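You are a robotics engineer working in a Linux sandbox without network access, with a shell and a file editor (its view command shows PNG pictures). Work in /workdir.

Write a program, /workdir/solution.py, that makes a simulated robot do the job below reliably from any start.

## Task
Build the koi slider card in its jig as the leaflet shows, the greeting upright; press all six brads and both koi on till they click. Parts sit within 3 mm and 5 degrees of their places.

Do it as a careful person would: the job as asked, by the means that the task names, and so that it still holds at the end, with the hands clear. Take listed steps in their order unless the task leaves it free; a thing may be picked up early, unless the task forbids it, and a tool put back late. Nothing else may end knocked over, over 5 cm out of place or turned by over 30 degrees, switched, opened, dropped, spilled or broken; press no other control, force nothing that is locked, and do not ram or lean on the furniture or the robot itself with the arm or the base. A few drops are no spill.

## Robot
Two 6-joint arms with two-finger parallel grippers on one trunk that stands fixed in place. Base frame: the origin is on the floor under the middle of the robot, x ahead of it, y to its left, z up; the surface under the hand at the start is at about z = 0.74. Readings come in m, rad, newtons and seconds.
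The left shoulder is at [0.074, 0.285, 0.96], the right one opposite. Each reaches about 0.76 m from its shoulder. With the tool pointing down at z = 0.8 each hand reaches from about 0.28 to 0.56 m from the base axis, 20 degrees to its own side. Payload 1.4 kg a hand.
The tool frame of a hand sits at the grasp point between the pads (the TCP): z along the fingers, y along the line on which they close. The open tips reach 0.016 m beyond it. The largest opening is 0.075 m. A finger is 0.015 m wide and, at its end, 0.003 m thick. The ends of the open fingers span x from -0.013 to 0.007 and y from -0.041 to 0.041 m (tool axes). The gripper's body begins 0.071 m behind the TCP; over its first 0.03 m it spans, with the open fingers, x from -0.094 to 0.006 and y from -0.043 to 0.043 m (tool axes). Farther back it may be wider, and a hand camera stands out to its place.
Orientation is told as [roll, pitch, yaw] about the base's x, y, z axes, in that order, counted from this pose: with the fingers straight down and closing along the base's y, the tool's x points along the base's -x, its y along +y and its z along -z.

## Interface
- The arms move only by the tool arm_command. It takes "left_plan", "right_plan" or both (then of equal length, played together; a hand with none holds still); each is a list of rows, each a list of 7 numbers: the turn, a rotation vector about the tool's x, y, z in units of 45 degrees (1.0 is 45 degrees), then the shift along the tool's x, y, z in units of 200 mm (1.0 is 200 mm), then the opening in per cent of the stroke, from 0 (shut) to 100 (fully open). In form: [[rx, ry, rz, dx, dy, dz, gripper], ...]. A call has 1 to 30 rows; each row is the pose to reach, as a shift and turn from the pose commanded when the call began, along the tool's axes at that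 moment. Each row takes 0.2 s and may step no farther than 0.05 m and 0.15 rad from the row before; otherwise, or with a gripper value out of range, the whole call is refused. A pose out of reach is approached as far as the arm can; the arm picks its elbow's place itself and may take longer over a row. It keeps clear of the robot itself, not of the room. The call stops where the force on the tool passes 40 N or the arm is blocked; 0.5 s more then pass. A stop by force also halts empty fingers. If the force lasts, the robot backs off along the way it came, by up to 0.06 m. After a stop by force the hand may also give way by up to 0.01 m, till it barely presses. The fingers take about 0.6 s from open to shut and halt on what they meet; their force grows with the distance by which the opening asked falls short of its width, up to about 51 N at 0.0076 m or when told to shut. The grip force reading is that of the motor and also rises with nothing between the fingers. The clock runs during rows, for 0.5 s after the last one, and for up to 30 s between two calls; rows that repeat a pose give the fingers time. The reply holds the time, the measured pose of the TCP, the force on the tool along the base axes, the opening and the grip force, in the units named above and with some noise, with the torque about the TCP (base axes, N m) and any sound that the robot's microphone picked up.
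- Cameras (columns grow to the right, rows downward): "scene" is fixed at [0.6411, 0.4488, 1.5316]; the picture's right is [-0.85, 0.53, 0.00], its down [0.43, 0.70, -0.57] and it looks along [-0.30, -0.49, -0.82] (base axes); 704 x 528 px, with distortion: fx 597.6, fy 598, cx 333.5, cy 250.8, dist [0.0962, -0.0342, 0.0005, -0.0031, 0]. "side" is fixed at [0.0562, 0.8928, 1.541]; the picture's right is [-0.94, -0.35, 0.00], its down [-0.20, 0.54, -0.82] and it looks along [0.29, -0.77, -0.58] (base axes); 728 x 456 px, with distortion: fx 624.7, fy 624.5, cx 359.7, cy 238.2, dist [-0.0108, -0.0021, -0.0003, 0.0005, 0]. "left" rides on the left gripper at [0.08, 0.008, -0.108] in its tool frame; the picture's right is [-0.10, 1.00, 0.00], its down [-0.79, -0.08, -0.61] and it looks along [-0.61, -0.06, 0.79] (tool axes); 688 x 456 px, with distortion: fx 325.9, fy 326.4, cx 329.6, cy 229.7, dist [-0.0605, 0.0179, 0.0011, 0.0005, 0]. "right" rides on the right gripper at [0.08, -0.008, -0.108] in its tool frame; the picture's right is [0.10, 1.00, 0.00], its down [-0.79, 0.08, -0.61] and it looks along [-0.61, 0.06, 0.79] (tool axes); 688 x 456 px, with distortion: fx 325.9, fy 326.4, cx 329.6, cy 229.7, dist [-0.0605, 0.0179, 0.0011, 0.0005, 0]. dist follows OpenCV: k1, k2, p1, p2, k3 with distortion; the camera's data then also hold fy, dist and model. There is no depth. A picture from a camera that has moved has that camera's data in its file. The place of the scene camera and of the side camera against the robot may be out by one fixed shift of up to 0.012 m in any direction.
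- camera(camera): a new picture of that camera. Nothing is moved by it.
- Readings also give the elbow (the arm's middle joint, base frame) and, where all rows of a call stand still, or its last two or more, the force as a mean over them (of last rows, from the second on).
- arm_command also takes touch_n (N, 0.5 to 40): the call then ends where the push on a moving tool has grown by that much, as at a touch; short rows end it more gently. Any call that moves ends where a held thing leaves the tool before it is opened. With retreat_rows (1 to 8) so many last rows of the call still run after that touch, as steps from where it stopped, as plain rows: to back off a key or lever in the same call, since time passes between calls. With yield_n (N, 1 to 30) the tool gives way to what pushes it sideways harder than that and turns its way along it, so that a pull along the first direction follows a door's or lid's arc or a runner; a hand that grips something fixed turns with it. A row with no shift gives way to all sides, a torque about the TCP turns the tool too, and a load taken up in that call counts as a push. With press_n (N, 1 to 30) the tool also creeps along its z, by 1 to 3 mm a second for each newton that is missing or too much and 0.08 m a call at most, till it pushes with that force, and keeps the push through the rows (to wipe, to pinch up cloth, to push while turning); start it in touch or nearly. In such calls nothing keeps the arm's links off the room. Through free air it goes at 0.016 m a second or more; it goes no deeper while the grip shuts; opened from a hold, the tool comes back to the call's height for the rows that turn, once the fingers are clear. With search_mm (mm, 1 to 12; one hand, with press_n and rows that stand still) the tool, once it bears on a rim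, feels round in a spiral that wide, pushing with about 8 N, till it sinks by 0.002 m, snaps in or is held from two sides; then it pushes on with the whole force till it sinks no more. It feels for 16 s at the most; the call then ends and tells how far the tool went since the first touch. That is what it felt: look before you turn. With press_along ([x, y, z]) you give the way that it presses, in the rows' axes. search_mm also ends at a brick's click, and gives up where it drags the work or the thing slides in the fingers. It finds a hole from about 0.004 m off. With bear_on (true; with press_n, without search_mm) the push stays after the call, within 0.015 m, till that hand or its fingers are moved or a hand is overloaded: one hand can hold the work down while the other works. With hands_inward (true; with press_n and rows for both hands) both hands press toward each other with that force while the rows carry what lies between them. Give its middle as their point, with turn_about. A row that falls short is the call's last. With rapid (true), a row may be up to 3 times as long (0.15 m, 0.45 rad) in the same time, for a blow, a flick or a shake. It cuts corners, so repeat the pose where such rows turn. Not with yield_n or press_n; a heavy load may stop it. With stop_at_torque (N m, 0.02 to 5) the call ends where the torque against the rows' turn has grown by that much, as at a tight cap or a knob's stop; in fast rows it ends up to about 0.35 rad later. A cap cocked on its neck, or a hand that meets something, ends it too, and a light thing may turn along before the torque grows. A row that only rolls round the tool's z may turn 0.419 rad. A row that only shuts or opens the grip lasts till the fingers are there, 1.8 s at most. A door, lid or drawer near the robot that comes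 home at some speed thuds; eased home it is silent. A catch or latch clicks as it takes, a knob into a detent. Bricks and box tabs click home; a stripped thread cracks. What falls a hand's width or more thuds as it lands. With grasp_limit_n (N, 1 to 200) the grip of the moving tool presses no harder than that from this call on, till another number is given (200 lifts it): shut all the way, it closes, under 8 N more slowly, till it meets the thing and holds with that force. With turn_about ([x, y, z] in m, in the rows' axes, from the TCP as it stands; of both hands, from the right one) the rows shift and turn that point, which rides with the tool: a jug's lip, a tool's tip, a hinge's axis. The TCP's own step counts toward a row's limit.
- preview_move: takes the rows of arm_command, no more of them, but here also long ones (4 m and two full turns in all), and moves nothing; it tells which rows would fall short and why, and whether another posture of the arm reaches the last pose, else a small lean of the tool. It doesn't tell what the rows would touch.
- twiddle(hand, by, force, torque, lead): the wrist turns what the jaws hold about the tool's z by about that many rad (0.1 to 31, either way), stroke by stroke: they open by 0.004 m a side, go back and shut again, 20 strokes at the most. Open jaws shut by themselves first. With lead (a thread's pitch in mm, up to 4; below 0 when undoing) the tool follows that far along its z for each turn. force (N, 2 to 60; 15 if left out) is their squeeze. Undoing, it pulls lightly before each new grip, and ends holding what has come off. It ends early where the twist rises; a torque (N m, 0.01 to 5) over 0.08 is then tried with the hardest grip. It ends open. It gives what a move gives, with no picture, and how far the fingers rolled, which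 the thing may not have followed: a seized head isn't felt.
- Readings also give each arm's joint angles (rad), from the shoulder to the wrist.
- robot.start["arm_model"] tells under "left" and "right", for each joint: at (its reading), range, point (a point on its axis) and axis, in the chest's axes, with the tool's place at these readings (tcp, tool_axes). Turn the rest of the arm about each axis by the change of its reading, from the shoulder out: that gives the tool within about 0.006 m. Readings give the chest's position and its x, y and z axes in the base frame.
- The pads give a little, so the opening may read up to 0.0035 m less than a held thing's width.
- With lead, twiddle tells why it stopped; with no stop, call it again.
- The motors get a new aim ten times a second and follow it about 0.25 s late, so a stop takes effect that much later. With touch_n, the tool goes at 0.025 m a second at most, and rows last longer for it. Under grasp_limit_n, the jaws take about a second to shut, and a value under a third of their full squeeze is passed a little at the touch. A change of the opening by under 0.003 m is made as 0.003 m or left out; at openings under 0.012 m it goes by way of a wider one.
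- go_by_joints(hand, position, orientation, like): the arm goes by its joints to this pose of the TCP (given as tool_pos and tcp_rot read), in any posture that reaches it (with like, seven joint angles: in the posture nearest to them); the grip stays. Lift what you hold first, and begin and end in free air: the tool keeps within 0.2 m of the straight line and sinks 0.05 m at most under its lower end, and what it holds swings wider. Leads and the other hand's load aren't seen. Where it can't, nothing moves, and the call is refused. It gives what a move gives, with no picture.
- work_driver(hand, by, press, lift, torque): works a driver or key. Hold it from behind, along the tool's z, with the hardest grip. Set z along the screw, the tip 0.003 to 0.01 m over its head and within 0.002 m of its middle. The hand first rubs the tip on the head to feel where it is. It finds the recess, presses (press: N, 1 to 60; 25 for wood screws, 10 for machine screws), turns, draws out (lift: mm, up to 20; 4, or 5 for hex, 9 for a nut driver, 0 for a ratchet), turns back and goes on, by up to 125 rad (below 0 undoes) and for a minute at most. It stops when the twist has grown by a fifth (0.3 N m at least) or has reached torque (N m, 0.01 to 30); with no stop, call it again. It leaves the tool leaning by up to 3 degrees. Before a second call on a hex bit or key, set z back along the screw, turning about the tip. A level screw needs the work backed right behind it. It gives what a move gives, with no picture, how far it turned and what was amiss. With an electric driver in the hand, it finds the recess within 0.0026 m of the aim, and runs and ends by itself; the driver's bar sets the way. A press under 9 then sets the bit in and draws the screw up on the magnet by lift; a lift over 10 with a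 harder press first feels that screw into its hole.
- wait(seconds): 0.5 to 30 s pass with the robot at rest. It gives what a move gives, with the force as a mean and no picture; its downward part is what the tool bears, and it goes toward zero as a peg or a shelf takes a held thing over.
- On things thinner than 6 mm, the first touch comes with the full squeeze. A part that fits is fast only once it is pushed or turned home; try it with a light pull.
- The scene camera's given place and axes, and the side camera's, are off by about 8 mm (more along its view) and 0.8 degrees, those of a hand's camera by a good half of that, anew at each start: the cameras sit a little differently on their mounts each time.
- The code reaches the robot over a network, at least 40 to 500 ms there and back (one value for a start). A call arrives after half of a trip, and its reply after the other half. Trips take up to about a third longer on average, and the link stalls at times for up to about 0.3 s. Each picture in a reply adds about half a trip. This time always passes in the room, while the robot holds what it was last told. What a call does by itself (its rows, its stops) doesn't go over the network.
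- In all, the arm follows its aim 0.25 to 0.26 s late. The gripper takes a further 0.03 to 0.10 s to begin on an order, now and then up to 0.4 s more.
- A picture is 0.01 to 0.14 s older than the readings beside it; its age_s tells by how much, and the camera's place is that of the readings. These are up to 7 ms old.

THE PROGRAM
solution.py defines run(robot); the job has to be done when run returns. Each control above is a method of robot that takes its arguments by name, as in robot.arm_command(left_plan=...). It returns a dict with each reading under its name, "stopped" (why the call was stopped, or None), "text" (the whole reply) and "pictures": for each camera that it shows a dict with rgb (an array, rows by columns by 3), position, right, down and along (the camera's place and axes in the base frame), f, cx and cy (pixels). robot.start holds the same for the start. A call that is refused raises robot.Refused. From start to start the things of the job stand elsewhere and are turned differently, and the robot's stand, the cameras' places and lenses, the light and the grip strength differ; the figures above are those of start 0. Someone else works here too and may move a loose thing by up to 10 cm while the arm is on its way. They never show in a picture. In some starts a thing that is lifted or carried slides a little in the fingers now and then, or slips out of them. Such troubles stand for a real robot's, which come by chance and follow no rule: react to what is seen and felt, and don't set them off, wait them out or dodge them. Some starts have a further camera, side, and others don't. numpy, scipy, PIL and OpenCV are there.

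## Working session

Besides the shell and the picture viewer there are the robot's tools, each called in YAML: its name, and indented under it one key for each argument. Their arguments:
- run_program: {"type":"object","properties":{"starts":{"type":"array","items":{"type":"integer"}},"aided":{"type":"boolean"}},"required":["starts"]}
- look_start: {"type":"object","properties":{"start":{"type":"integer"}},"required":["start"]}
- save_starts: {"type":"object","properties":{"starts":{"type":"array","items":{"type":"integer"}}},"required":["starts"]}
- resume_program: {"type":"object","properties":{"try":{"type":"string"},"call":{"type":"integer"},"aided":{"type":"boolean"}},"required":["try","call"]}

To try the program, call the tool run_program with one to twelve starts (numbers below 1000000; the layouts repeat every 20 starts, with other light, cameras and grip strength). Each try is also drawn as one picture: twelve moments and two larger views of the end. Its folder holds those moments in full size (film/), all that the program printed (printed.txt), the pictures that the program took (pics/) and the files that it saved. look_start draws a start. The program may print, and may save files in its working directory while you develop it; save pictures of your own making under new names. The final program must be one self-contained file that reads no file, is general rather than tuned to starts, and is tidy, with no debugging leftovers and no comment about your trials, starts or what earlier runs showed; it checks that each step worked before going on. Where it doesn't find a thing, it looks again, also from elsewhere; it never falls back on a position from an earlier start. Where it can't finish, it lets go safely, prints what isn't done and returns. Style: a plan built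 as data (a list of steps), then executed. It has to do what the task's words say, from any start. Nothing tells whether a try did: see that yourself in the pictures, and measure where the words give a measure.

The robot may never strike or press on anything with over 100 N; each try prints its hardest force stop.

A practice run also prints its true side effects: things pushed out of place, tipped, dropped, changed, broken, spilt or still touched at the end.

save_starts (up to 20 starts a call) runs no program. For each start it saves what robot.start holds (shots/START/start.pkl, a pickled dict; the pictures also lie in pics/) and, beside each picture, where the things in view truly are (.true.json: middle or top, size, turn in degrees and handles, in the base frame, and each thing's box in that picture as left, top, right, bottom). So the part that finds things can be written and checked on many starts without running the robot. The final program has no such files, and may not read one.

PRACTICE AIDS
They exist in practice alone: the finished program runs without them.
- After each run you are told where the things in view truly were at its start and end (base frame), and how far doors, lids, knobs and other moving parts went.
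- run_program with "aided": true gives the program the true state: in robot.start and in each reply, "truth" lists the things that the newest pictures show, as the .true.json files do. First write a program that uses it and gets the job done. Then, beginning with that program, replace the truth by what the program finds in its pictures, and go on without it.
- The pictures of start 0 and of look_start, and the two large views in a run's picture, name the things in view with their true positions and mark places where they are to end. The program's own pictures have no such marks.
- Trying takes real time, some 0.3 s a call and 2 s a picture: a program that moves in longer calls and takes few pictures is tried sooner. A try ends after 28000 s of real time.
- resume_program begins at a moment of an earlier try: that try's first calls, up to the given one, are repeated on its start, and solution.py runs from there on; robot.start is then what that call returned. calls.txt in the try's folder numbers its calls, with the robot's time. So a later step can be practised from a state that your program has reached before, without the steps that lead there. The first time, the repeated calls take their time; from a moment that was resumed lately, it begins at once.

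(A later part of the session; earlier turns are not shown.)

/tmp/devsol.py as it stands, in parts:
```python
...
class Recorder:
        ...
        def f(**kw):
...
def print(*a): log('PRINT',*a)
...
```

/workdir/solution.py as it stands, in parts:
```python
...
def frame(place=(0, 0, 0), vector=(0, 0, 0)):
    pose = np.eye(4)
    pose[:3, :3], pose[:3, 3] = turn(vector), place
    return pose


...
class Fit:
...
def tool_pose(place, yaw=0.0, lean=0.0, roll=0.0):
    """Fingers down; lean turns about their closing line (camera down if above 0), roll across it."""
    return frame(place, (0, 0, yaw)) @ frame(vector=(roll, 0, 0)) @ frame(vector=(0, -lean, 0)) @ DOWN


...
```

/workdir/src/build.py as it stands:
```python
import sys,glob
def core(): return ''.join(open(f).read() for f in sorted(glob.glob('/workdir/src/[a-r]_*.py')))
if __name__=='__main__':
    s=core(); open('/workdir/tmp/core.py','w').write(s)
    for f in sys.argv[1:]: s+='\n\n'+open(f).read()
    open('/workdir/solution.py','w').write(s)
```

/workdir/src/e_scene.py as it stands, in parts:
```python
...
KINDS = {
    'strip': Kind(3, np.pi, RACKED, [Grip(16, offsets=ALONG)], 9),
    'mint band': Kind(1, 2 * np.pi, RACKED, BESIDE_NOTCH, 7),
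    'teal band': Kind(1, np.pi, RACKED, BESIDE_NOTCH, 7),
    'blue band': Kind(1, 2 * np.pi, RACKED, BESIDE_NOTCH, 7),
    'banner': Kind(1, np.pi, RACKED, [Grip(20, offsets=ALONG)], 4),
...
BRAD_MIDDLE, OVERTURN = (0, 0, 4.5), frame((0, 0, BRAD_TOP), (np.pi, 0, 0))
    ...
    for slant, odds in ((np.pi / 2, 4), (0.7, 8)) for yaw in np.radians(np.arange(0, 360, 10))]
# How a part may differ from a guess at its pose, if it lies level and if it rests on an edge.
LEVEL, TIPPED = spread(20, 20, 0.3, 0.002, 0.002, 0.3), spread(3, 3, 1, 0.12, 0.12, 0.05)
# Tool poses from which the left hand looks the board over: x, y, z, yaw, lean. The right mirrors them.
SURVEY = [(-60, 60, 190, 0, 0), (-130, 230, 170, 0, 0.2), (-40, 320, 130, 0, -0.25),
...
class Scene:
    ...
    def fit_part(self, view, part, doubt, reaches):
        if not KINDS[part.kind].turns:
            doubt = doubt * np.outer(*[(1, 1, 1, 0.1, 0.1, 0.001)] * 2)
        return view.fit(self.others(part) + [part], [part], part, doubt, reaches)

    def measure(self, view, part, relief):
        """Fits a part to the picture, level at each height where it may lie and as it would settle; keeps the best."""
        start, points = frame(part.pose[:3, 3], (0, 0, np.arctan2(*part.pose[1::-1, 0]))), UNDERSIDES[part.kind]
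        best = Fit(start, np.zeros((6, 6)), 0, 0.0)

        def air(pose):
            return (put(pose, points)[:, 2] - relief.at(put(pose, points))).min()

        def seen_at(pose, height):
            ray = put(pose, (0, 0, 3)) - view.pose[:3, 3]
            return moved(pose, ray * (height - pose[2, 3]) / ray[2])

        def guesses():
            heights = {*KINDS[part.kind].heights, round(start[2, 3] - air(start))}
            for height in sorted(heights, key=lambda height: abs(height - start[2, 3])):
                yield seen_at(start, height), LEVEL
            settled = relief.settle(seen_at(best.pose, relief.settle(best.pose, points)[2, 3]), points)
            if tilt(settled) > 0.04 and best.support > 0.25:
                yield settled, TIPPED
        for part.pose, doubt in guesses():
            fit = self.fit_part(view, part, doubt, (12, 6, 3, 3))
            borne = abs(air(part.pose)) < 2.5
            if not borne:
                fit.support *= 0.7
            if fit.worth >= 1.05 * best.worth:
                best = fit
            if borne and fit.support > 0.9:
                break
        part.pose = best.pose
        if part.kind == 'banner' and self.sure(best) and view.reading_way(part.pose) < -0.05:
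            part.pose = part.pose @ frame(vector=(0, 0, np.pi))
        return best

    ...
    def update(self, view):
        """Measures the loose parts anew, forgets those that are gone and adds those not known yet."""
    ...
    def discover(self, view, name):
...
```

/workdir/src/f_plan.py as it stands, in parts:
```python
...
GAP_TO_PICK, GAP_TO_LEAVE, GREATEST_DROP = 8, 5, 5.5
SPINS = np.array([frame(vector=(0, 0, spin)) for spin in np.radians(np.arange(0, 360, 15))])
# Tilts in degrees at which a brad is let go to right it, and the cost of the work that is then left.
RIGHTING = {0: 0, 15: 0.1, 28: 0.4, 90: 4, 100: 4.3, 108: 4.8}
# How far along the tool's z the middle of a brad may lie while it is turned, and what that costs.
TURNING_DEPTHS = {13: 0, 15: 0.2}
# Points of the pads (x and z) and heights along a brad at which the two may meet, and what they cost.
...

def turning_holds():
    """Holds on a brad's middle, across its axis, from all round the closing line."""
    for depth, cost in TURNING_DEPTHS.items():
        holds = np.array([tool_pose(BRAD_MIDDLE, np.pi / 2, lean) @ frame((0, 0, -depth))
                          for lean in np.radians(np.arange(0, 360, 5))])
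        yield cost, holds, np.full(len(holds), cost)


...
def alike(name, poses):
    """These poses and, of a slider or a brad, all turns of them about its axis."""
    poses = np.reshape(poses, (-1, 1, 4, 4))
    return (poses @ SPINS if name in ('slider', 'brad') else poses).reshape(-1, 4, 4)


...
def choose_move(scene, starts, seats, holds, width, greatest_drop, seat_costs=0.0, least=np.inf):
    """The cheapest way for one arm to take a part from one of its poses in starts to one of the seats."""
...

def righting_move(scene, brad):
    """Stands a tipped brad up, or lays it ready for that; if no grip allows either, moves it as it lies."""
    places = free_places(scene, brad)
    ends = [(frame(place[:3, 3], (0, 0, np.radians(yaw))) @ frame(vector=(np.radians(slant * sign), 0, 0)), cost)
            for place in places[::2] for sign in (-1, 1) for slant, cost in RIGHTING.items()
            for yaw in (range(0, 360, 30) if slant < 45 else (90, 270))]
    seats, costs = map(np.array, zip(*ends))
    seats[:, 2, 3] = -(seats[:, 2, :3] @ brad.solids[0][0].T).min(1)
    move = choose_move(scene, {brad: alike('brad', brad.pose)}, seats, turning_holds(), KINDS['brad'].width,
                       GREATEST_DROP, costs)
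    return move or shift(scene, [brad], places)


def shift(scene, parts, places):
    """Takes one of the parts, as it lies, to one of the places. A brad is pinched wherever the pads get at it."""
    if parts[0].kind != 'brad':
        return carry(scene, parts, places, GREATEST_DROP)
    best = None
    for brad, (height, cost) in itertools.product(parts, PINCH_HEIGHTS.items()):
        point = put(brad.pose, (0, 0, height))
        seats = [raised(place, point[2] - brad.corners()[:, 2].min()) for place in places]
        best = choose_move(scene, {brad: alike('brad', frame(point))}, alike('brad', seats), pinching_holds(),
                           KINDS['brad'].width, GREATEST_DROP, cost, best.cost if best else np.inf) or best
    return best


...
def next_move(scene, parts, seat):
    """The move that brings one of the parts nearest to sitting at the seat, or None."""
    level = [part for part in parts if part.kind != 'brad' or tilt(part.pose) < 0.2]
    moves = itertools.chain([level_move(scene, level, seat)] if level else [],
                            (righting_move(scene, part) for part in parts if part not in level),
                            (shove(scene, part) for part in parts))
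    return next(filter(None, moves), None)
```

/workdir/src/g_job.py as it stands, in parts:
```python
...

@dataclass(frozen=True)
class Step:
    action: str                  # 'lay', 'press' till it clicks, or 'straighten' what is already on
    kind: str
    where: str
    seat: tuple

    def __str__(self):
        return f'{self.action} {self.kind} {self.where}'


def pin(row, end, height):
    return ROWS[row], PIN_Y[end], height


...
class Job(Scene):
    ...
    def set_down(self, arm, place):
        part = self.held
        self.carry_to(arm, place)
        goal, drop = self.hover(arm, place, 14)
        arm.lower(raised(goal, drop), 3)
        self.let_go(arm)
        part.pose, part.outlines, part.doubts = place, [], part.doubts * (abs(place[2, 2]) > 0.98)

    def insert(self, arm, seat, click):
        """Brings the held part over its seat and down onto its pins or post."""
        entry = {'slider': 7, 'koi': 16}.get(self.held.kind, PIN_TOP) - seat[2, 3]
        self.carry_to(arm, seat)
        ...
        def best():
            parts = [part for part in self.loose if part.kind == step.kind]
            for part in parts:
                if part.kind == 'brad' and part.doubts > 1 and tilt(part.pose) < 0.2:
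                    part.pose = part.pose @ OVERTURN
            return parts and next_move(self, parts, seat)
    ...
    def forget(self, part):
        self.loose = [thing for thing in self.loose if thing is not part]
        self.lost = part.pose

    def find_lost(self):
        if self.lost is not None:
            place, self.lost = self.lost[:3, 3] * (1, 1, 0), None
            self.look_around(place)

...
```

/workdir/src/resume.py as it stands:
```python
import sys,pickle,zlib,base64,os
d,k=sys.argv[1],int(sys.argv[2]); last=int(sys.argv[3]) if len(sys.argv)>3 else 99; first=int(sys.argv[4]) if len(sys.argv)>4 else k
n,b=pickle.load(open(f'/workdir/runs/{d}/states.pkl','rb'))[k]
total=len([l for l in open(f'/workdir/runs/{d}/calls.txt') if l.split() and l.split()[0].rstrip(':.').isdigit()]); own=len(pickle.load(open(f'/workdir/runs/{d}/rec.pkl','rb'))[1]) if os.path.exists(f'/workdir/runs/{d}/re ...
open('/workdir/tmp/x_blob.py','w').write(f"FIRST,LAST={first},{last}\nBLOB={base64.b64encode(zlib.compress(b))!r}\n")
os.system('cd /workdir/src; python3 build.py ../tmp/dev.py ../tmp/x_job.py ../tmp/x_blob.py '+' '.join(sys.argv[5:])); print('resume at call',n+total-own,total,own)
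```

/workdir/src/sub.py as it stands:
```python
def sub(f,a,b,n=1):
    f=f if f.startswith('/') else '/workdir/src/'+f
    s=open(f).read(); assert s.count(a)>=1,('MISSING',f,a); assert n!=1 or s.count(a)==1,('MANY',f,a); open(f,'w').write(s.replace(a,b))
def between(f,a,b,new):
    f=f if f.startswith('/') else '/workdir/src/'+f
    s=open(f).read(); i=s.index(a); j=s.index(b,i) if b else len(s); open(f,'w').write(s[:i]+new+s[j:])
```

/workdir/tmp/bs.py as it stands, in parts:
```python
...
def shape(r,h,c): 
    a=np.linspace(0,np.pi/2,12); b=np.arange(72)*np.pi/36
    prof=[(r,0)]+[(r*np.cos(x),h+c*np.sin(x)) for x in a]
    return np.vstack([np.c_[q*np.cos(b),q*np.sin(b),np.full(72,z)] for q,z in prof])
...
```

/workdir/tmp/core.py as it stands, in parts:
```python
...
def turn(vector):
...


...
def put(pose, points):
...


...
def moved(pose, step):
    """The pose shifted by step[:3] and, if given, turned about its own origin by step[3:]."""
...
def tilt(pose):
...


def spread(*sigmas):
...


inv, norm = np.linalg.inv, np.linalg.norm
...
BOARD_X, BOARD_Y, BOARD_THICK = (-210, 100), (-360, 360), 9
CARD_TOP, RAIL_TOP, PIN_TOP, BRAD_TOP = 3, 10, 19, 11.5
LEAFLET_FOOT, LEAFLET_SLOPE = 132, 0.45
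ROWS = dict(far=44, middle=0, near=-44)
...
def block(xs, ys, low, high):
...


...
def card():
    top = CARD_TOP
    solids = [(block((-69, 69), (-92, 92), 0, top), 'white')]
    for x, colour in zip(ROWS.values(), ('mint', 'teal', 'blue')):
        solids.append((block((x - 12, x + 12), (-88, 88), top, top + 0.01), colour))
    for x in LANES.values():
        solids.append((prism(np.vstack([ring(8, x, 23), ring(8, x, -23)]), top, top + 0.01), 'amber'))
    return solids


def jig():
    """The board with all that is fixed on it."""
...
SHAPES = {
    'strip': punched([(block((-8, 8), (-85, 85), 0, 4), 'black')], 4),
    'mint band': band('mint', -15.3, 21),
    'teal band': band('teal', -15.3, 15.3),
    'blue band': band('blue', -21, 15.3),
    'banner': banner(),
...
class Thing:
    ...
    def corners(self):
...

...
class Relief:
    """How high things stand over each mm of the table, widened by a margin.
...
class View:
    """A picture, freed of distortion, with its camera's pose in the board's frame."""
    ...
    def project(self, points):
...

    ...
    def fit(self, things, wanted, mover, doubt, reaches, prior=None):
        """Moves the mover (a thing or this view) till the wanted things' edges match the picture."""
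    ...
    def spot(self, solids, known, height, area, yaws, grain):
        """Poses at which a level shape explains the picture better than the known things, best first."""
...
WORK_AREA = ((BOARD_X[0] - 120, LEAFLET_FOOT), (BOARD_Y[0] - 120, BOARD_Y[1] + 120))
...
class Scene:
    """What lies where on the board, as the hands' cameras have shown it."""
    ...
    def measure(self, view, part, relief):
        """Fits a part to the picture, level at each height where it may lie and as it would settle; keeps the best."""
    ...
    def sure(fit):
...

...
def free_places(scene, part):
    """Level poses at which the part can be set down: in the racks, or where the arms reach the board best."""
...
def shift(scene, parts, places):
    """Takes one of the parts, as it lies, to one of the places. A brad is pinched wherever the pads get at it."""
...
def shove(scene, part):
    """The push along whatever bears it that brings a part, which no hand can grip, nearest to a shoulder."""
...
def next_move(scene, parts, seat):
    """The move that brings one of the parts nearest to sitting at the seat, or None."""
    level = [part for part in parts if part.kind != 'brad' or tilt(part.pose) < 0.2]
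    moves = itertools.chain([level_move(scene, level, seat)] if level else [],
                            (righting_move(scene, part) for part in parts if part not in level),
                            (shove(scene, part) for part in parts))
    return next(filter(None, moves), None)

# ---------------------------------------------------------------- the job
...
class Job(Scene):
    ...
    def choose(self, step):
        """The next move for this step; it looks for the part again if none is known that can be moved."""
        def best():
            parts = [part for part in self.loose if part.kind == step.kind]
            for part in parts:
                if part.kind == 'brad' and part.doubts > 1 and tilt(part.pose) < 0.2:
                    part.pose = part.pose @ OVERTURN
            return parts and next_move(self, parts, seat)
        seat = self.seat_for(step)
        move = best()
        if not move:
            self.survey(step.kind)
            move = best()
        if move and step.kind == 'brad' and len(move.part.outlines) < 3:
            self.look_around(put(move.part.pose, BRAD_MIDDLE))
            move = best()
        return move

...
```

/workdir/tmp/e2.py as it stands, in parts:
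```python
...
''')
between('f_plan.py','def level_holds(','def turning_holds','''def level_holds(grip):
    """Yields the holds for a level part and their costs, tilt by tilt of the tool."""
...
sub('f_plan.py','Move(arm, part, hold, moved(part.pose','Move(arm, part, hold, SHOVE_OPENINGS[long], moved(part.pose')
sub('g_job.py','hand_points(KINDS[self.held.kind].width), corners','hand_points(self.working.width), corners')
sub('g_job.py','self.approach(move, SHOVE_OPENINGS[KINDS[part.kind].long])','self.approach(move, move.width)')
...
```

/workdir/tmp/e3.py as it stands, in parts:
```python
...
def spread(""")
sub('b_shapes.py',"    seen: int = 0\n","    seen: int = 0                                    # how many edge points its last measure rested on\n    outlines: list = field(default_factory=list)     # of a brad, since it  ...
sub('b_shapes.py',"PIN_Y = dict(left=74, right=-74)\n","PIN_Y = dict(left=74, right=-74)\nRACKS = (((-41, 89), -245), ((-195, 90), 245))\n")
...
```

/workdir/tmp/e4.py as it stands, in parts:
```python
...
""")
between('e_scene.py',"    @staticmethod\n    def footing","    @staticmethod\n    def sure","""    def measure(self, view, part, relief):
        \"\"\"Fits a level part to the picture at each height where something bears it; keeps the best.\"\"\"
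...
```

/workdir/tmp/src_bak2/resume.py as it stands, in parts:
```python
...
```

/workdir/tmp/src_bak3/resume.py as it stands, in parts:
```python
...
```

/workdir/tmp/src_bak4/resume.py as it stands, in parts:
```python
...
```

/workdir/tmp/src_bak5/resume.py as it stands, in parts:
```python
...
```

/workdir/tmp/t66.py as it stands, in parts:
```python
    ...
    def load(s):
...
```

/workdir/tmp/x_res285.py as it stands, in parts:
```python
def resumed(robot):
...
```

```bash
cd /workdir; cp -r src tmp/src_bak6; cd src; cat > ../tmp/e1.py <<'EOF'
from sub import *
sub('f_plan.py', """                            (shove(scene, part) for part in parts))
""", """                            (shove(scene, part) for part in parts
                             if not shift(scene, [part], free_places(scene, part))))
""")
sub('g_job.py', """            return parts and next_move(self, parts, seat)
""", """            astray = [[part] for part in parts if all(abs(part.pose[:2, 3]) < CARD_HALF)]
            return next(filter(None, (next_move(self, some, seat) for some in astray + [parts] if some)), None)
""")
sub('g_job.py', '''"""The next move for this step; it looks for the part again if none is known that can be moved."""''',
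 '''"""The next move for this step; it looks for the part again if none is known that can be moved.

        A part that lies astray on the card is in the way of the others, and is taken first.
        """''')
sub('b_shapes.py', "CARD_TOP, RAIL_TOP, PIN_TOP, BRAD_TOP = 3, 10, 19, 11.5\n", "CARD_HALF, CARD_TOP, RAIL_TOP, PIN_TOP, BRAD_TOP = np.array([69, 92]), 3, 10, 19, 11.5\n")
sub('b_shapes.py', "block((-69, 69), (-92, 92), 0, top)", "block(*np.outer(CARD_HALF, (-1, 1)), 0, top)")
EOF
PYTHONPATH=. python3 ../tmp/e1.py; python3 build.py; cd ../tmp; cat > sl2.py <<'EOF'
import pickle,glob,numpy as np,cv2
from core import *
np.set_printoptions(precision=2,suppress=True,linewidth=170)
R=pickle.load(open('sl_051_start285.pkl','rb'))
JIG=Thing('jig',jig(),np.eye(4))
def view(r):
    v=View.__new__(View); v.pose,v.focal,v.centre,v.image,v.hidden=r['cam'],r['focal'],r['centre'],r['image'].astype(np.float32),r['hidden']; return v
if __name__=='__main__':
    tiles=[]
    for r in R:
        v=view(r); c=v.project(np.array([[-17,-8,10.]]))[0]; d=norm(v.pose[:3,3]-(-17,-8,10))
        loc=put(inv(v.pose),[[-17,-8,10.]])[0]
        if loc[2]>0 and 0<c[0]<v.image.shape[1] and 0<c[1]<v.image.shape[0] and not v.hidden[int(c[1]),int(c[0])]:
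            s=45*v.focal[0]/d
            M=np.array([[s/125,0,c[0]-s],[0,s/125,c[1]-s]])
            t=cv2.warpAffine(v.image,M,(250,250),flags=cv2.INTER_CUBIC|cv2.WARP_INVERSE_MAP).clip(0,255).astype(np.uint8)
            cv2.putText(t,f"{r['n']} d{d:.0f}",(3,14),0,0.5,(255,0,0),1); tiles.append(t)
            print(r['n'],round(d),[(k,p[:3,3].round()) for k,p in r['loose'] if k=='slider'])
    while len(tiles)%6: tiles.append(np.zeros((250,250,3),np.uint8))
    cv2.imwrite('m1.png',np.vstack([np.hstack(tiles[i:i+6]) for i in range(0,len(tiles),6)])[...,::-1])
EOF
OMP_NUM_THREADS=1 python3 sl2.py
```

```text
2 205 []
4 206 []
7 201 []
11 215 []
13 206 []
16 208 []
18 353 []
20 415 []
22 440 []
28 195 []
30 321 []
32 199 []
34 288 []
36 330 []
40 347 []
42 403 [('slider', array([-14., -10.,   5.]))]
44 415 [('slider', array([-14., -10.,   5.]))]
50 197 [('slider', array([-14., -10.,   5.]))]
52 302 [('slider', array([-14., -10.,   5.]))]
54 184 [('slider', array([-14., -10.,   5.]))]
56 274 [('slider', array([-14., -10.,   5.]))]
58 301 [('slider', array([-14., -10.,   5.]))]
```

View /workdir/tmp/m1.png

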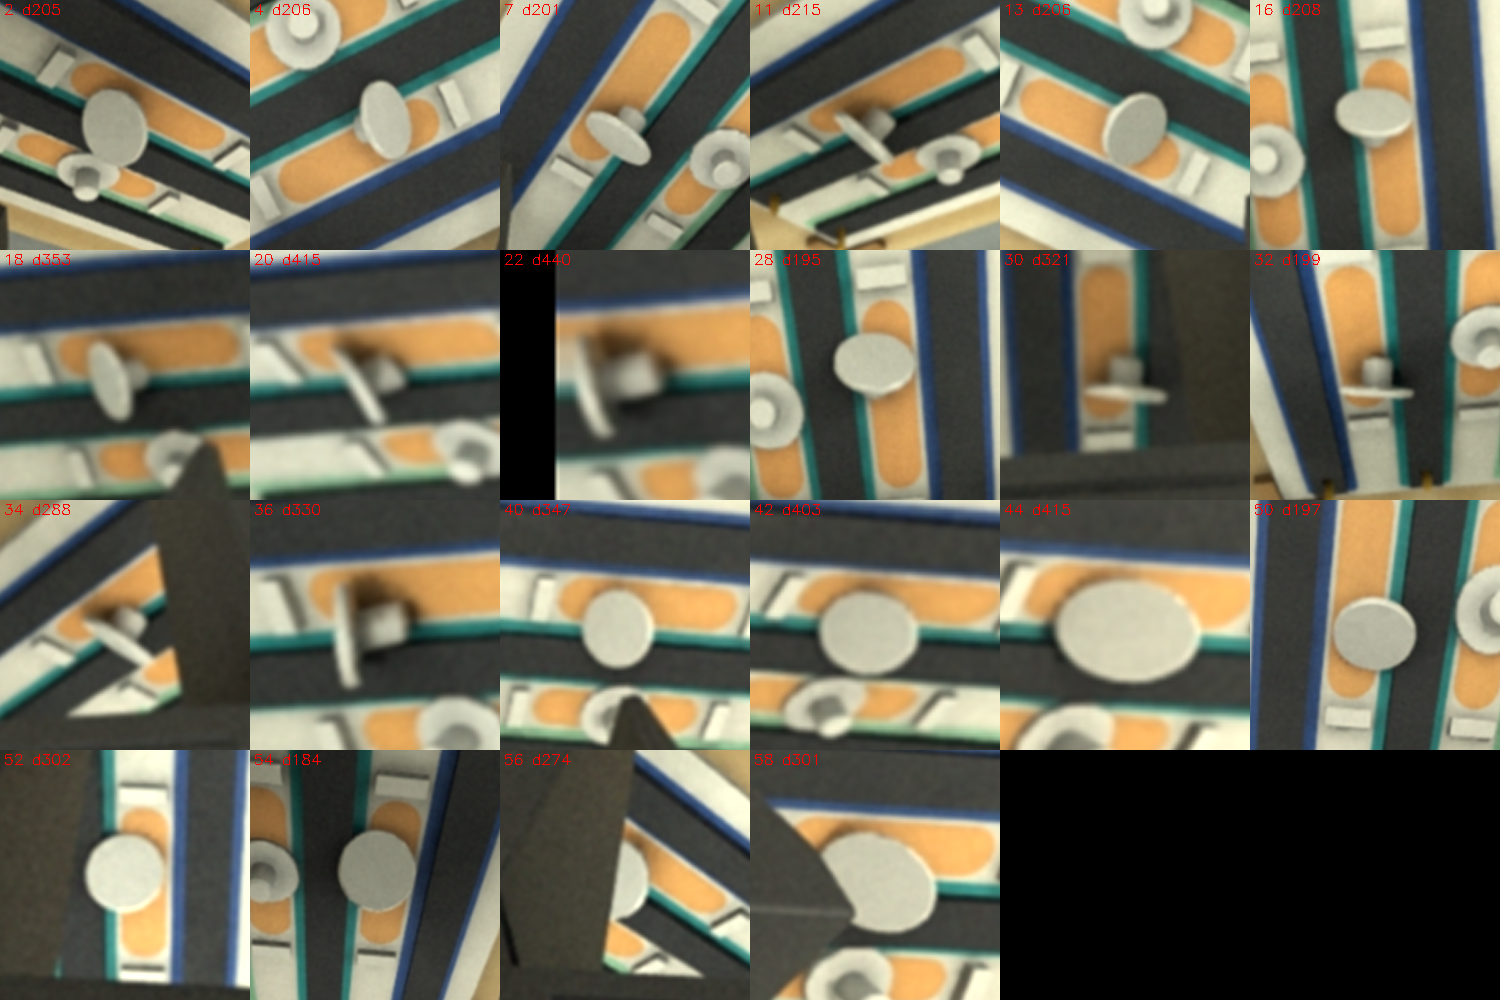

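```bash
cd /workdir/tmp; cat > sl3.py <<'EOF'
from sl2 import *
import time
MID=np.array([0,0,4.])
RESTS=[turn((np.pi,0,0))]+[turn((0,0,y))@turn((np.radians(129),0,0)) for y in np.radians(np.arange(0,360,30))]
TOP=spread(6,6,2,0.2,0.2,0.2)
class S(Scene):
    def __init__(s,r):
        s.jig=JIG; s.built=[Thing(k,SHAPES[k],p) for k,p in r['built']]; s.loose=[Thing(k,SHAPES[k],p) for k,p in r['loose'] if k!='slider']; s.held=None; s.glimpsed=[]
def axis(p): return np.array([np.degrees(tilt(p)),np.degrees(np.arctan2(p[1,2],p[0,2]))])
if __name__=='__main__':
  for r in R:
    v=view(r); s=S(r); rel=Relief(s.things)
    c=v.spot(SHAPES['slider'],s.things,0,WORK_AREA,[0],1.5)
    print(r['n'],len(c),[p[:2,3].round() for p in c])
    for pose in c:
        part=Thing('slider',SHAPES['slider'],pose); f=s.measure(v,part,rel)
        t=time.time(); fits=[]
        seen=put(pose,MID); ray=seen-v.pose[:3,3]
        for Rm in RESTS:
            p=np.eye(4); p[:3,:3]=Rm; cs=part.solids[0][0]
            allc=np.vstack([k for k,_ in part.solids])-MID
            h=rel.at(seen)-(allc@Rm[2]).min()
            at=seen+ray*(h-seen[2])/ray[2]
            p[:3,3]=at-Rm@MID; part.pose=p
            fits.append(v.fit(s.things+[part],[part],part,TOP,(12,6,3,3)))
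        b=max(fits,key=lambda f:f.worth); part.pose=b.pose; cs=part.corners()
        print('    level',f.pose[:3,3].round(1),f.seen,'%.2f'%f.support,'| top',put(b.pose,MID).round(1),axis(b.pose).round(),b.seen,'%.2f'%b.support,'air %.1f'%(cs[:,2]-rel.at(cs)).min(),Scene.sure(b),'%.1fs'%(time.time()-t))
EOF
OMP_NUM_THREADS=1 python3 sl3.py
```

```text
2 1 [array([-6., -4.])]
    level [-11.4  -8.4   7. ] 80 0.26 | top [-20.7 -12.6  15.8] [130.  84.] 70 0.91 air 3.2 True 0.4s
4 2 [array([-16., -14.]), array([-292.,  -70.])]
    level [-18.5 -15.8   7. ] 72 0.42 | top [-17.1  -9.9  12.2] [131.  78.] 80 0.96 air -0.5 True 0.4s
    level [-303.7  -74.3   -9. ] 0 0.00 | top [-297.5  -72.2    0. ] [180. -90.] 0 0.00 air 0.0 False 0.1s
7 0 []
11 0 []
13 2 [array([-16., -12.]), array([-249.,  104.])]
    level [-17.4 -13.5   5.2] 69 0.51 | top [-16.8 -10.1  12.3] [131.  76.] 69 0.97 air -0.4 True 0.3s
    level [-258.4  108.6   -9. ] 0 0.00 | top [-253.2  105.8    0. ] [180. -90.] 0 0.00 air 0.0 False 0.1s
16 3 [array([-16., -14.]), array([-249.,  224.]), array([-249.,  200.])]
    level [-17.6 -14.6   7. ] 71 0.34 | top [-16.7 -10.   12.1] [132.  78.] 79 0.89 air -0.6 True 0.3s
    level [-258.4  232.2   -9. ] 0 0.00 | top [-253.2  227.4    0. ] [180. -90.] 0 0.00 air 0.0 False 0.1s
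    level [-258.4  207.2   -9. ] 0 0.00 | top [-253.2  202.9    0. ] [180. -90.] 0 0.00 air 0.0 False 0.1s
18 1 [array([-12., -15.])]
    level [ -7.5 -14.    0. ] 35 0.54 | top [-17.  -10.5  12.3] [132.  77.] 98 0.99 air -0.4 True 0.3s
20 0 []
22 0 []
24 10 [array([-252.,  210.]), array([-330.,  332.]), array([-280.,  212.]), array([-306.,  256.]), array([-292.,  388.]), array([-291.,  326.]), array([-154.,  369.]), array([-288.,  225.]), array([-288.,  285.]), array([-290.,  308.])]
    level [-259.   211.3   -9. ] 0 0.00 | top [-255.1  210.6    0. ] [180. -90.] 0 0.00 air 0.0 False 0.1s
    level [-339.8  337.    -9. ] 0 0.00 | top [-334.4  334.     0. ] [180. -90.] 0 0.00 air 0.0 False 0.1s
    level [-288.5  212.9   -9. ] 0 0.00 | top [-284.1  212.1    0. ] [180. -90.] 0 0.00 air 0.0 False 0.1s
    level [-314.9  259.4   -9. ] 0 0.00 | top [-310.   257.8    0. ] [180. -90.] 0 0.00 air 0.0 False 0.1s
    level [-300.9  396.    -9. ] 0 0.00 | top [-296.3  391.9    0. ] [180. -90.] 0 0.00 air 0.0 False 0.0s
    level [-299.4  330.8   -9. ] 0 0.00 | top [-294.7  327.9    0. ] [180. -90.] 0 0.00 air 0.0 False 0.0s
    level [-155.1  371.5    0. ] 20 0.80 | top [-156.4  370.5    0.4] [ 130. -156.] 25 0.88 air -0.2 False 0.3s
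    level [-296.3  226.8   -9. ] 0 0.00 | top [-291.7  225.8    0. ] [180. -90.] 0 0.00 air 0.0 False 0.1s
    level [-296.3  288.9   -9. ] 0 0.00 | top [-291.7  286.7    0. ] [180. -90.] 0 0.00 air 0.0 False 0.1s
    level [-297.8  312.2   -9. ] 0 0.00 | top [-293.2  309.6    0. ] [180. -90.] 0 0.00 air 0.0 False 0.1s
26 4 [array([-254.,  150.]), array([-330.,  186.]), array([-285.,  153.]), array([-309.,  438.])]
    level [-260.4  154.1   -9. ] 0 0.00 | top [-256.6  151.8    0. ] [180. -90.] 0 0.00 air 0.0 False 0.1s
    level [-340.2  191.7   -9. ] 0 0.00 | top [-334.5  188.5    0. ] [180. -90.] 0 0.00 air 0.0 False 0.1s
    level [-293.2  157.3   -9. ] 0 0.00 | top [-288.7  154.9    0. ] [180. -90.] 0 0.00 air 0.0 False 0.1s
    level [-318.3  454.4   -9. ] 0 0.00 | top [-313.1  445.3    0. ] [180. -90.] 0 0.00 air 0.0 False 0.1s
28 5 [array([-16., -10.]), array([-249.,  104.]), array([-264.,  158.]), array([-250.,  297.]), array([-266.,  166.])]
    level [-16.3  -9.6   7. ] 73 0.34 | top [-16.9  -9.9  12.3] [131.  77.] 69 0.99 air -0.4 True 0.4s
    level [-258.9  108.3   -9. ] 0 0.00 | top [-253.4  105.7    0. ] [180. -90.] 0 0.00 air 0.0 False 0.1s
    level [-274.6  164.7   -9. ] 0 0.00 | top [-268.7  160.7    0. ] [180. -90.] 0 0.00 air 0.0 False 0.1s
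    level [-260.5  310.5   -9. ] 0 0.00 | top [-254.9  303.     0. ] [180. -90.] 0 0.00 air 0.0 False 0.1s
    level [-276.1  174.1   -9. ] 0 0.00 | top [-270.2  169.9    0. ] [180. -90.] 0 0.00 air 0.0 False 0.1s
30 4 [array([-255.,  266.]), array([-255.,  236.]), array([-286.,  272.]), array([-255.,  250.])]
    level [-261.8  268.2   -9. ] 0 0.00 | top [-258.   266.7    0. ] [180. -90.] 0 0.00 air 0.0 False 0.1s
    level [-261.8  237.2   -9. ] 0 0.00 | top [-258.   236.3    0. ] [180. -90.] 0 0.00 air 0.0 False 0.1s
    level [-294.4  274.4   -9. ] 0 0.00 | top [-290.   272.8    0. ] [180. -90.] 0 0.00 air 0.0 False 0.1s
    level [-261.8  252.7   -9. ] 0 0.00 | top [-258.   251.5    0. ] [180. -90.] 0 0.00 air 0.0 False 0.1s
32 0 []
34 0 []
36 0 []
40 1 [array([-12.,  -8.])]
    level [-13.9  -9.6   5.4] 77 0.88 | top [-16.  -12.1  12.3] [134. -12.] 85 1.00 air -0.6 True 0.3s
42 1 [array([-8., -2.])]
    level [-11.7  -5.8   7. ] 91 0.60 | top [-20.9 -14.1  15.9] [133.  96.] 86 0.97 air 3.1 True 0.3s
44 1 [array([-10.,   4.])]
    level [-14.3  -4.    7. ] 90 0.50 | top [-16.1 -10.8  12.1] [128.  39.] 86 0.99 air -1.9 True 0.3s
46 0 []
48 0 []
50 1 [array([-16., -10.])]
    level [-16.1  -8.9   5.4] 83 0.59 | top [-17.4 -12.2  11.8] [142. -83.] 75 1.00 air -1.4 True 0.3s
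52 8 [array([-16.,  -6.]), array([-255.,  -34.]), array([-312.,    4.]), array([-254., -147.]), array([-330., -130.]), array([-330.,   12.]), array([-252., -190.]), array([-300., -136.])]
    level [-16.9  -8.5   7. ] 64 0.61 | top [-18.2 -10.5  12.4] [135. 110.] 73 1.00 air -1.3 True 0.3s
    level [-261.9  -29.6   -9. ] 0 0.00 | top [-258.1  -32.3    0. ] [180. -90.] 0 0.00 air 0.0 False 0.1s
    level [-320.9   10.8   -9. ] 0 0.00 | top [-316.     7.3    0. ] [180. -90.] 0 0.00 air 0.0 False 0.1s
    level [-260.3 -146.    -9. ] 0 0.00 | top [-256.5 -146.6    0. ] [180. -90.] 0 0.00 air 0.0 False 0.1s
    level [-339.5 -129.    -9. ] 0 0.00 | top [-334.2 -129.8    0. ] [180. -90.] 0 0.00 air 0.0 False 0.1s
    level [-339.5   18.6   -9. ] 0 0.00 | top [-334.2   14.9    0. ] [180. -90.] 0 0.00 air 0.0 False 0.1s
    level [-258.7 -191.1   -9. ] 0 0.00 | top [-255.  -190.8    0. ] [180. -90.] 0 0.00 air 0.0 False 0.1s
    level [-308.4 -135.2   -9. ] 0 0.00 | top [-303.8 -135.9    0. ] [180. -90.] 0 0.00 air 0.0 False 0.1s
54 1 [array([-20.,  -4.])]
    level [-16.7  -8.4   5.2] 72 0.60 | top [-17.8 -10.6  11.9] [137. 113.] 82 0.95 air -1.7 True 0.3s
56 10 [array([-261.,  288.]), array([-261.,  -39.]), array([-291.,  198.]), array([-308.,  -12.]), array([-261.,   38.]), array([-260.,  338.]), array([-261.,  369.]), array([-261.,  392.]), array([-261.,  -10.]), array([-261.,  -26.])]
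    level [-264.2  309.    -9. ] 0 0.00 | top [-262.4  297.4    0. ] [180. -90.] 0 0.00 air 0.0 False 0.1s
    level [-264.2  -34.7   -9. ] 0 0.00 | top [-262.4  -37.1    0. ] [180. -90.] 0 0.00 air 0.0 False 0.1s
    level [-295.7  214.4   -9. ] 0 0.00 | top [-293.1  205.3    0. ] [180. -90.] 0 0.00 air 0.0 False 0.1s
    level [-313.    -6.3   -9. ] 0 0.00 | top [-310.    -9.5    0. ] [180. -90.] 0 0.00 air 0.0 False 0.1s
    level [-264.2   45.7   -9. ] 0 0.00 | top [-262.4   41.2    0. ] [180. -90.] 0 0.00 air 0.0 False 0.1s
    level [-262.6  361.    -9. ] 0 0.00 | top [-260.9  348.     0. ] [180. -90.] 0 0.00 air 0.0 False 0.1s
    level [-264.2  394.1   -9. ] 0 0.00 | top [-262.4  380.2    0. ] [180. -90.] 0 0.00 air 0.0 False 0.1s
    level [-264.2  417.8   -9. ] 0 0.00 | top [-262.4  403.2    0. ] [180. -90.] 0 0.00 air 0.0 False 0.1s
    level [-264.2   -4.8   -9. ] 0 0.00 | top [-262.4   -7.9    0. ] [180. -90.] 0 0.00 air 0.0 False 0.1s
    level [-264.2  -20.5   -9. ] 0 0.00 | top [-262.4  -23.3    0. ] [180. -90.] 0 0.00 air 0.0 False 0.1s
58 1 [array([-10.,   2.])]
    level [-12.1  -2.5   5.8] 46 0.61 | top [-18.4  -9.1  12. ] [129. 103.] 47 1.00 air -0.6 True 0.4s
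```

```bash
cd /workdir/src; cat > ../tmp/e2.py <<'EOF'
from sub import *
sub('e_scene.py', """# How a part may differ from a guess at its pose, if it lies level and if it rests on an edge.
LEVEL, TIPPED = spread(20, 20, 0.3, 0.002, 0.002, 0.3), spread(3, 3, 1, 0.12, 0.12, 0.05)
""", """# A toppled slider stands on its post, or lies on its rim and post.
SLIDER_TOPPLES = [frame((0, 0, 3), (0, 0, yaw)) @ frame(vector=(slant, 0, 0)) @ frame((0, 0, -3))
                  for slant, yaw in np.radians([(180, 0)] + [(129, yaw) for yaw in range(0, 360, 30)])]
# How a part may differ from a guess at its pose: if it lies level, if it rests on an edge and if it has toppled.
LEVEL, TIPPED = spread(20, 20, 0.3, 0.002, 0.002, 0.3), spread(3, 3, 1, 0.12, 0.12, 0.05)
TOPPLED = spread(6, 6, 2, 0.2, 0.2, 0.2)
""")
sub('e_scene.py', """        if not KINDS[part.kind].turns:
""", """        if not KINDS[part.kind].turns and doubt is not TOPPLED:
""")
sub('e_scene.py', """        best = Fit(start, np.zeros((6, 6)), 0, 0.0)

        def air(pose):
            return (put(pose, points)[:, 2] - relief.at(put(pose, points))).min()
""", """        best, was_toppled = Fit(start, np.zeros((6, 6)), 0, 0.0), tilt(part.pose) > 1

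        def air(pose):
            lowest = replace(part, pose=pose).corners() if tilt(pose) > 1 else put(pose, points)
            return (lowest[:, 2] - relief.at(lowest)).min()
""")
sub('e_scene.py', """        def guesses():
            heights""", """        def guesses():
            if was_toppled:
                yield part.pose, TOPPLED
            heights""")
sub('e_scene.py', """                yield settled, TIPPED
""", """                yield settled, TIPPED
            if part.kind == 'slider' and best.seen >= 25 and best.support < 0.65:
                for pose in start @ SLIDER_TOPPLES:
                    for _ in range(3):
                        pose = seen_at(pose, pose[2, 3] - 0.7 * air(pose))
                    yield pose, TOPPLED
""")
sub('e_scene.py', """                fit.support *= 0.7
""", """                fit.support *= 0.7
            if doubt is TOPPLED and not was_toppled:
                fit.support *= 0.8
""")
sub('e_scene.py', '''"""Fits a part to the picture, level at each height where it may lie and as it would settle; keeps the best."""''',
 '''"""Fits a part to the picture: level at each height where it may lie, as it would settle, or toppled."""''')

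sub('f_plan.py', """# Tilts in degrees at which a brad is let go to right it, and the cost of the work that is then left.
RIGHTING = {0: 0, 15: 0.1, 28: 0.4, 90: 4, 100: 4.3, 108: 4.8}
# How far along the tool's z the middle of a brad may lie while it is turned, and what that costs.
""", """# How far along the tool's z the middle of a part may lie while it is turned, and what that costs.
""")
sub('f_plan.py', """@dataclass
class Move:""", """@dataclass(frozen=True)
class Righting:
    limit: float                 # the tilt beyond which a part has to be righted
    middle: tuple                # where it is gripped for that
    width: float
    slants: dict                 # tilts in degrees at which it may be let go, and the cost of the work then left


RIGHTINGS = {'brad': Righting(0.2, BRAD_MIDDLE, 14, {0: 0, 15: 0.1, 28: 0.4, 90: 4, 100: 4.3, 108: 4.8}),
             'slider': Righting(1, (0, 0, 1.5), 26, {0: 0, 20: 0.1, 40: 0.3, 55: 0.8, 129: 4})}


@dataclass
class Move:""")
sub('f_plan.py', '''def turning_holds():
    """Holds on a brad's middle, across its axis, from all round the closing line."""
    for depth, cost in TURNING_DEPTHS.items():
        holds = np.array([tool_pose(BRAD_MIDDLE, np.pi / 2, lean)''', '''def turning_holds(middle):
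    """Holds on a round part's middle, across its axis, from all round the closing line."""
    for depth, cost in TURNING_DEPTHS.items():
        holds = np.array([tool_pose(middle, np.pi / 2, lean)''')
between('f_plan.py', "def righting_move(", "def shift(", '''def righting_move(scene, part):
    """Stands a toppled part up, or lays it ready for that; if no grip allows either, moves it as it lies."""
    places, righting = free_places(scene, part), RIGHTINGS[part.kind]
    ends = [(frame(place[:3, 3], (0, 0, np.radians(yaw))) @ frame(vector=(np.radians(slant * sign), 0, 0)), cost)
            for place in places[::2] for sign in (-1, 1) for slant, cost in righting.slants.items()
            for yaw in (range(0, 360, 30) if slant < 60 else (90, 270))]
    seats, costs = map(np.array, zip(*ends))
    seats[:, 2, 3] = -(seats[:, 2, :3] @ put(inv(part.pose), part.corners()).T).min(1)
    move = choose_move(scene, {part: alike(part.kind, part.pose)}, seats, turning_holds(righting.middle),
                       righting.width, GREATEST_DROP, costs)
    return move or shift(scene, [part], places)


''')
sub('f_plan.py', "if part.kind != 'brad' or tilt(part.pose) < 0.2]", "if part.kind not in RIGHTINGS or tilt(part.pose) < RIGHTINGS[part.kind].limit]")
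sub('g_job.py', """part.doubts * (abs(place[2, 2]) > 0.98)
""", """part.doubts * (abs(place[2, 2]) > 0.98)
        if part.kind == 'slider' and tilt(place) > 0.2:
            self.forget(part)
            self.find_lost()
""")
EOF
PYTHONPATH=. python3 ../tmp/e2.py; python3 build.py; awk 'length>120' ../solution.py; cd ../tmp; cat > sl4.py <<'EOF'
from sl3 import *
for r in R:
    v=view(r); s=S(r); s.arms=[type('A',(),dict(base=frame((-487,5,-749))))()]
    s.discover(v,'slider')
    print(r['n'],[(t.pose[:3,3].round(1),axis(t.pose).round(),t.seen) for t in s.loose if t.kind=='slider'])
print('tracked')
for first in (0,13,16,19):
    s=S(R[-1]); s.arms=[type('A',(),dict(base=frame((-487,5,-749))))()]; s.loose=[]
    s.missing=lambda: ['slider'] if sum(t.kind=='slider' for t in s.things)<2 else []
    s.update_brads=lambda v: None
    out=[]
    for r in R[first:]:
        s.update(view(r)); out.append(' '.join('%d/%d/%d'%(*axis(t.pose),t.pose[2,3]) for t in s.loose) or '-')
    print(first,out)
EOF
OMP_NUM_THREADS=1 python3 sl4.py
```

```text
2 [(array([-17.4, -13.5,  14.7]), array([131.,  79.]), 70)]
4 [(array([-17.7, -12.9,  14.5]), array([131.,  78.]), 80)]
7 []
11 []
13 [(array([-17.1, -10.1,  15.6]), array([134., -98.]), 70)]
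16 [(array([-17.3, -13. ,  14.5]), array([132.,  78.]), 79)]
18 [(array([-17.7, -13.4,  15. ]), array([132.,  77.]), 98)]
20 []
22 []
24 []
26 []
28 [(array([-17.5, -12.8,  14.6]), array([131.,  77.]), 70)]
30 []
32 []
34 []
36 []
40 [(array([-13.9,  -9.6,   5.4]), array([  11., -180.]), 77)]
42 [(array([-19.1, -12.7,  14.9]), array([122.,  12.]), 79)]
44 [(array([-19.2, -14.4,  15.9]), array([128.,  38.]), 86)]
46 []
48 []
50 [(array([-17.8,  -9.7,  14.9]), array([141., -83.]), 75)]
52 [(array([-18.7, -12.6,  15.1]), array([135.,  41.]), 76)]
54 [(array([-17.1, -12.7,  15.6]), array([164., 111.]), 81)]
56 []
58 []
tracked
0 ['131/78/14', '130/78/14', '130/78/14', '132/78/14', '130/77/13', '131/79/13', '131/77/13', '131/77/13', '140/73/14', '140/73/14', '140/73/14', '131/78/13', '130/78/13', '134/79/14', '132/78/14', '134/77/14', '132/81/14', '131/83/14', '132/83/14', '132/83/14', '132/83/14', '130/80/14', '131/80/14', '129/81/14', '129/81/14', '129/81/14']
13 ['-', '-', '-', '11/-179/5', '121/11/15', '125/32/15', '125/32/15', '125/32/15', '130/78/15', '131/79/15', '128/81/14', '128/81/14', '128/81/14']
16 ['11/-179/5', '121/11/15', '125/32/15', '125/32/15', '125/32/15', '130/78/15', '131/79/15', '128/81/14', '128/81/14', '128/81/14']
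19 ['-', '-', '141/-82/14', '135/40/15', '140/61/14', '140/61/14', '139/63/14']
```

```bash
cd /workdir/src; python3 resume.py 050_start285 4 6 4 ../tmp/x_res285.py
```

```text
resume at call 186 911 911
```

resume_program:
  try: "049_start285"
  call: 506
  aided: true

```text
start 285: the program ran to its end; ended at 1244 s after 130 calls; force stops 0; side effects: none; picture: runs/052_start285/film.png
truly, at the start (base frame, m): black spacer strip middle [0.559, -0.25, 0.761], turned -90.0 degrees; black spacer strip middle [0.511, -0.25, 0.761], turned -90.0 degrees; black spacer strip middle [0.463, -0.25, 0.761], turned -90.0 degrees; mint green inked band middle [0.472, 0.24, 0.76], turned -90.0 degrees; teal inked band middle [0.397, 0.24, 0.76], turned -90.0 degrees; blue inked band middle [0.547, 0.24, 0.76], turned -90.0 degrees; greeting banner middle [0.327, 0.24, 0.76], turned -90.0 degrees; lily pad middle [0.327, -0.195, 0.76], turned -90.0 degrees; white slider middle [0.434, 0.119, 0.755], turned 15.0 degrees; lily pad middle [0.327, -0.295, 0.76], turned -90.0 degrees; white slider middle [0.387, -0.009, 0.755], turned 152.0 degrees; orange koi middle [0.397, -0.192, 0.761], turned -90.0 degrees; orange koi middle [0.397, -0.292, 0.761], turned -90.0 degrees; gold brad middle [0.351, 0.081, 0.754], turned 116.0 degrees; gold brad middle [0.521, 0.12, 0.754], turned 100.0 degrees; gold brad middle [0.386, -0.107, 0.754], turned 65.0 degrees
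truly, at the end (base frame, m): black spacer strip middle [0.442, -0.005, 0.754], turned -90.0 degrees; black spacer strip middle [0.53, -0.005, 0.754], turned -90.0 degrees; black spacer strip middle [0.487, -0.005, 0.754], turned -90.0 degrees; mint green inked band middle [0.53, -0.006, 0.757], turned -90.0 degrees; teal inked band middle [0.397, 0.24, 0.76], turned -90.0 degrees; blue inked band middle [0.547, 0.24, 0.76], turned -90.0 degrees; greeting banner middle [0.327, 0.24, 0.76], turned -90.0 degrees; lily pad middle [0.327, -0.195, 0.76], turned -90.0 degrees; white slider middle [0.465, -0.005, 0.758], turned -94.0 degrees; lily pad middle [0.327, -0.295, 0.76], turned -90.0 degrees; white slider middle [0.509, -0.006, 0.758], turned -176.0 degrees; orange koi middle [0.397, -0.193, 0.761], turned -90.0 degrees; orange koi middle [0.397, -0.293, 0.761], turned -90.0 degrees; gold brad middle [0.351, 0.081, 0.754], turned 116.0 degrees; gold brad middle [0.521, 0.12, 0.754], turned 100.0 degrees; gold brad middle [0.386, -0.107, 0.754], turned 65.0 degrees
```

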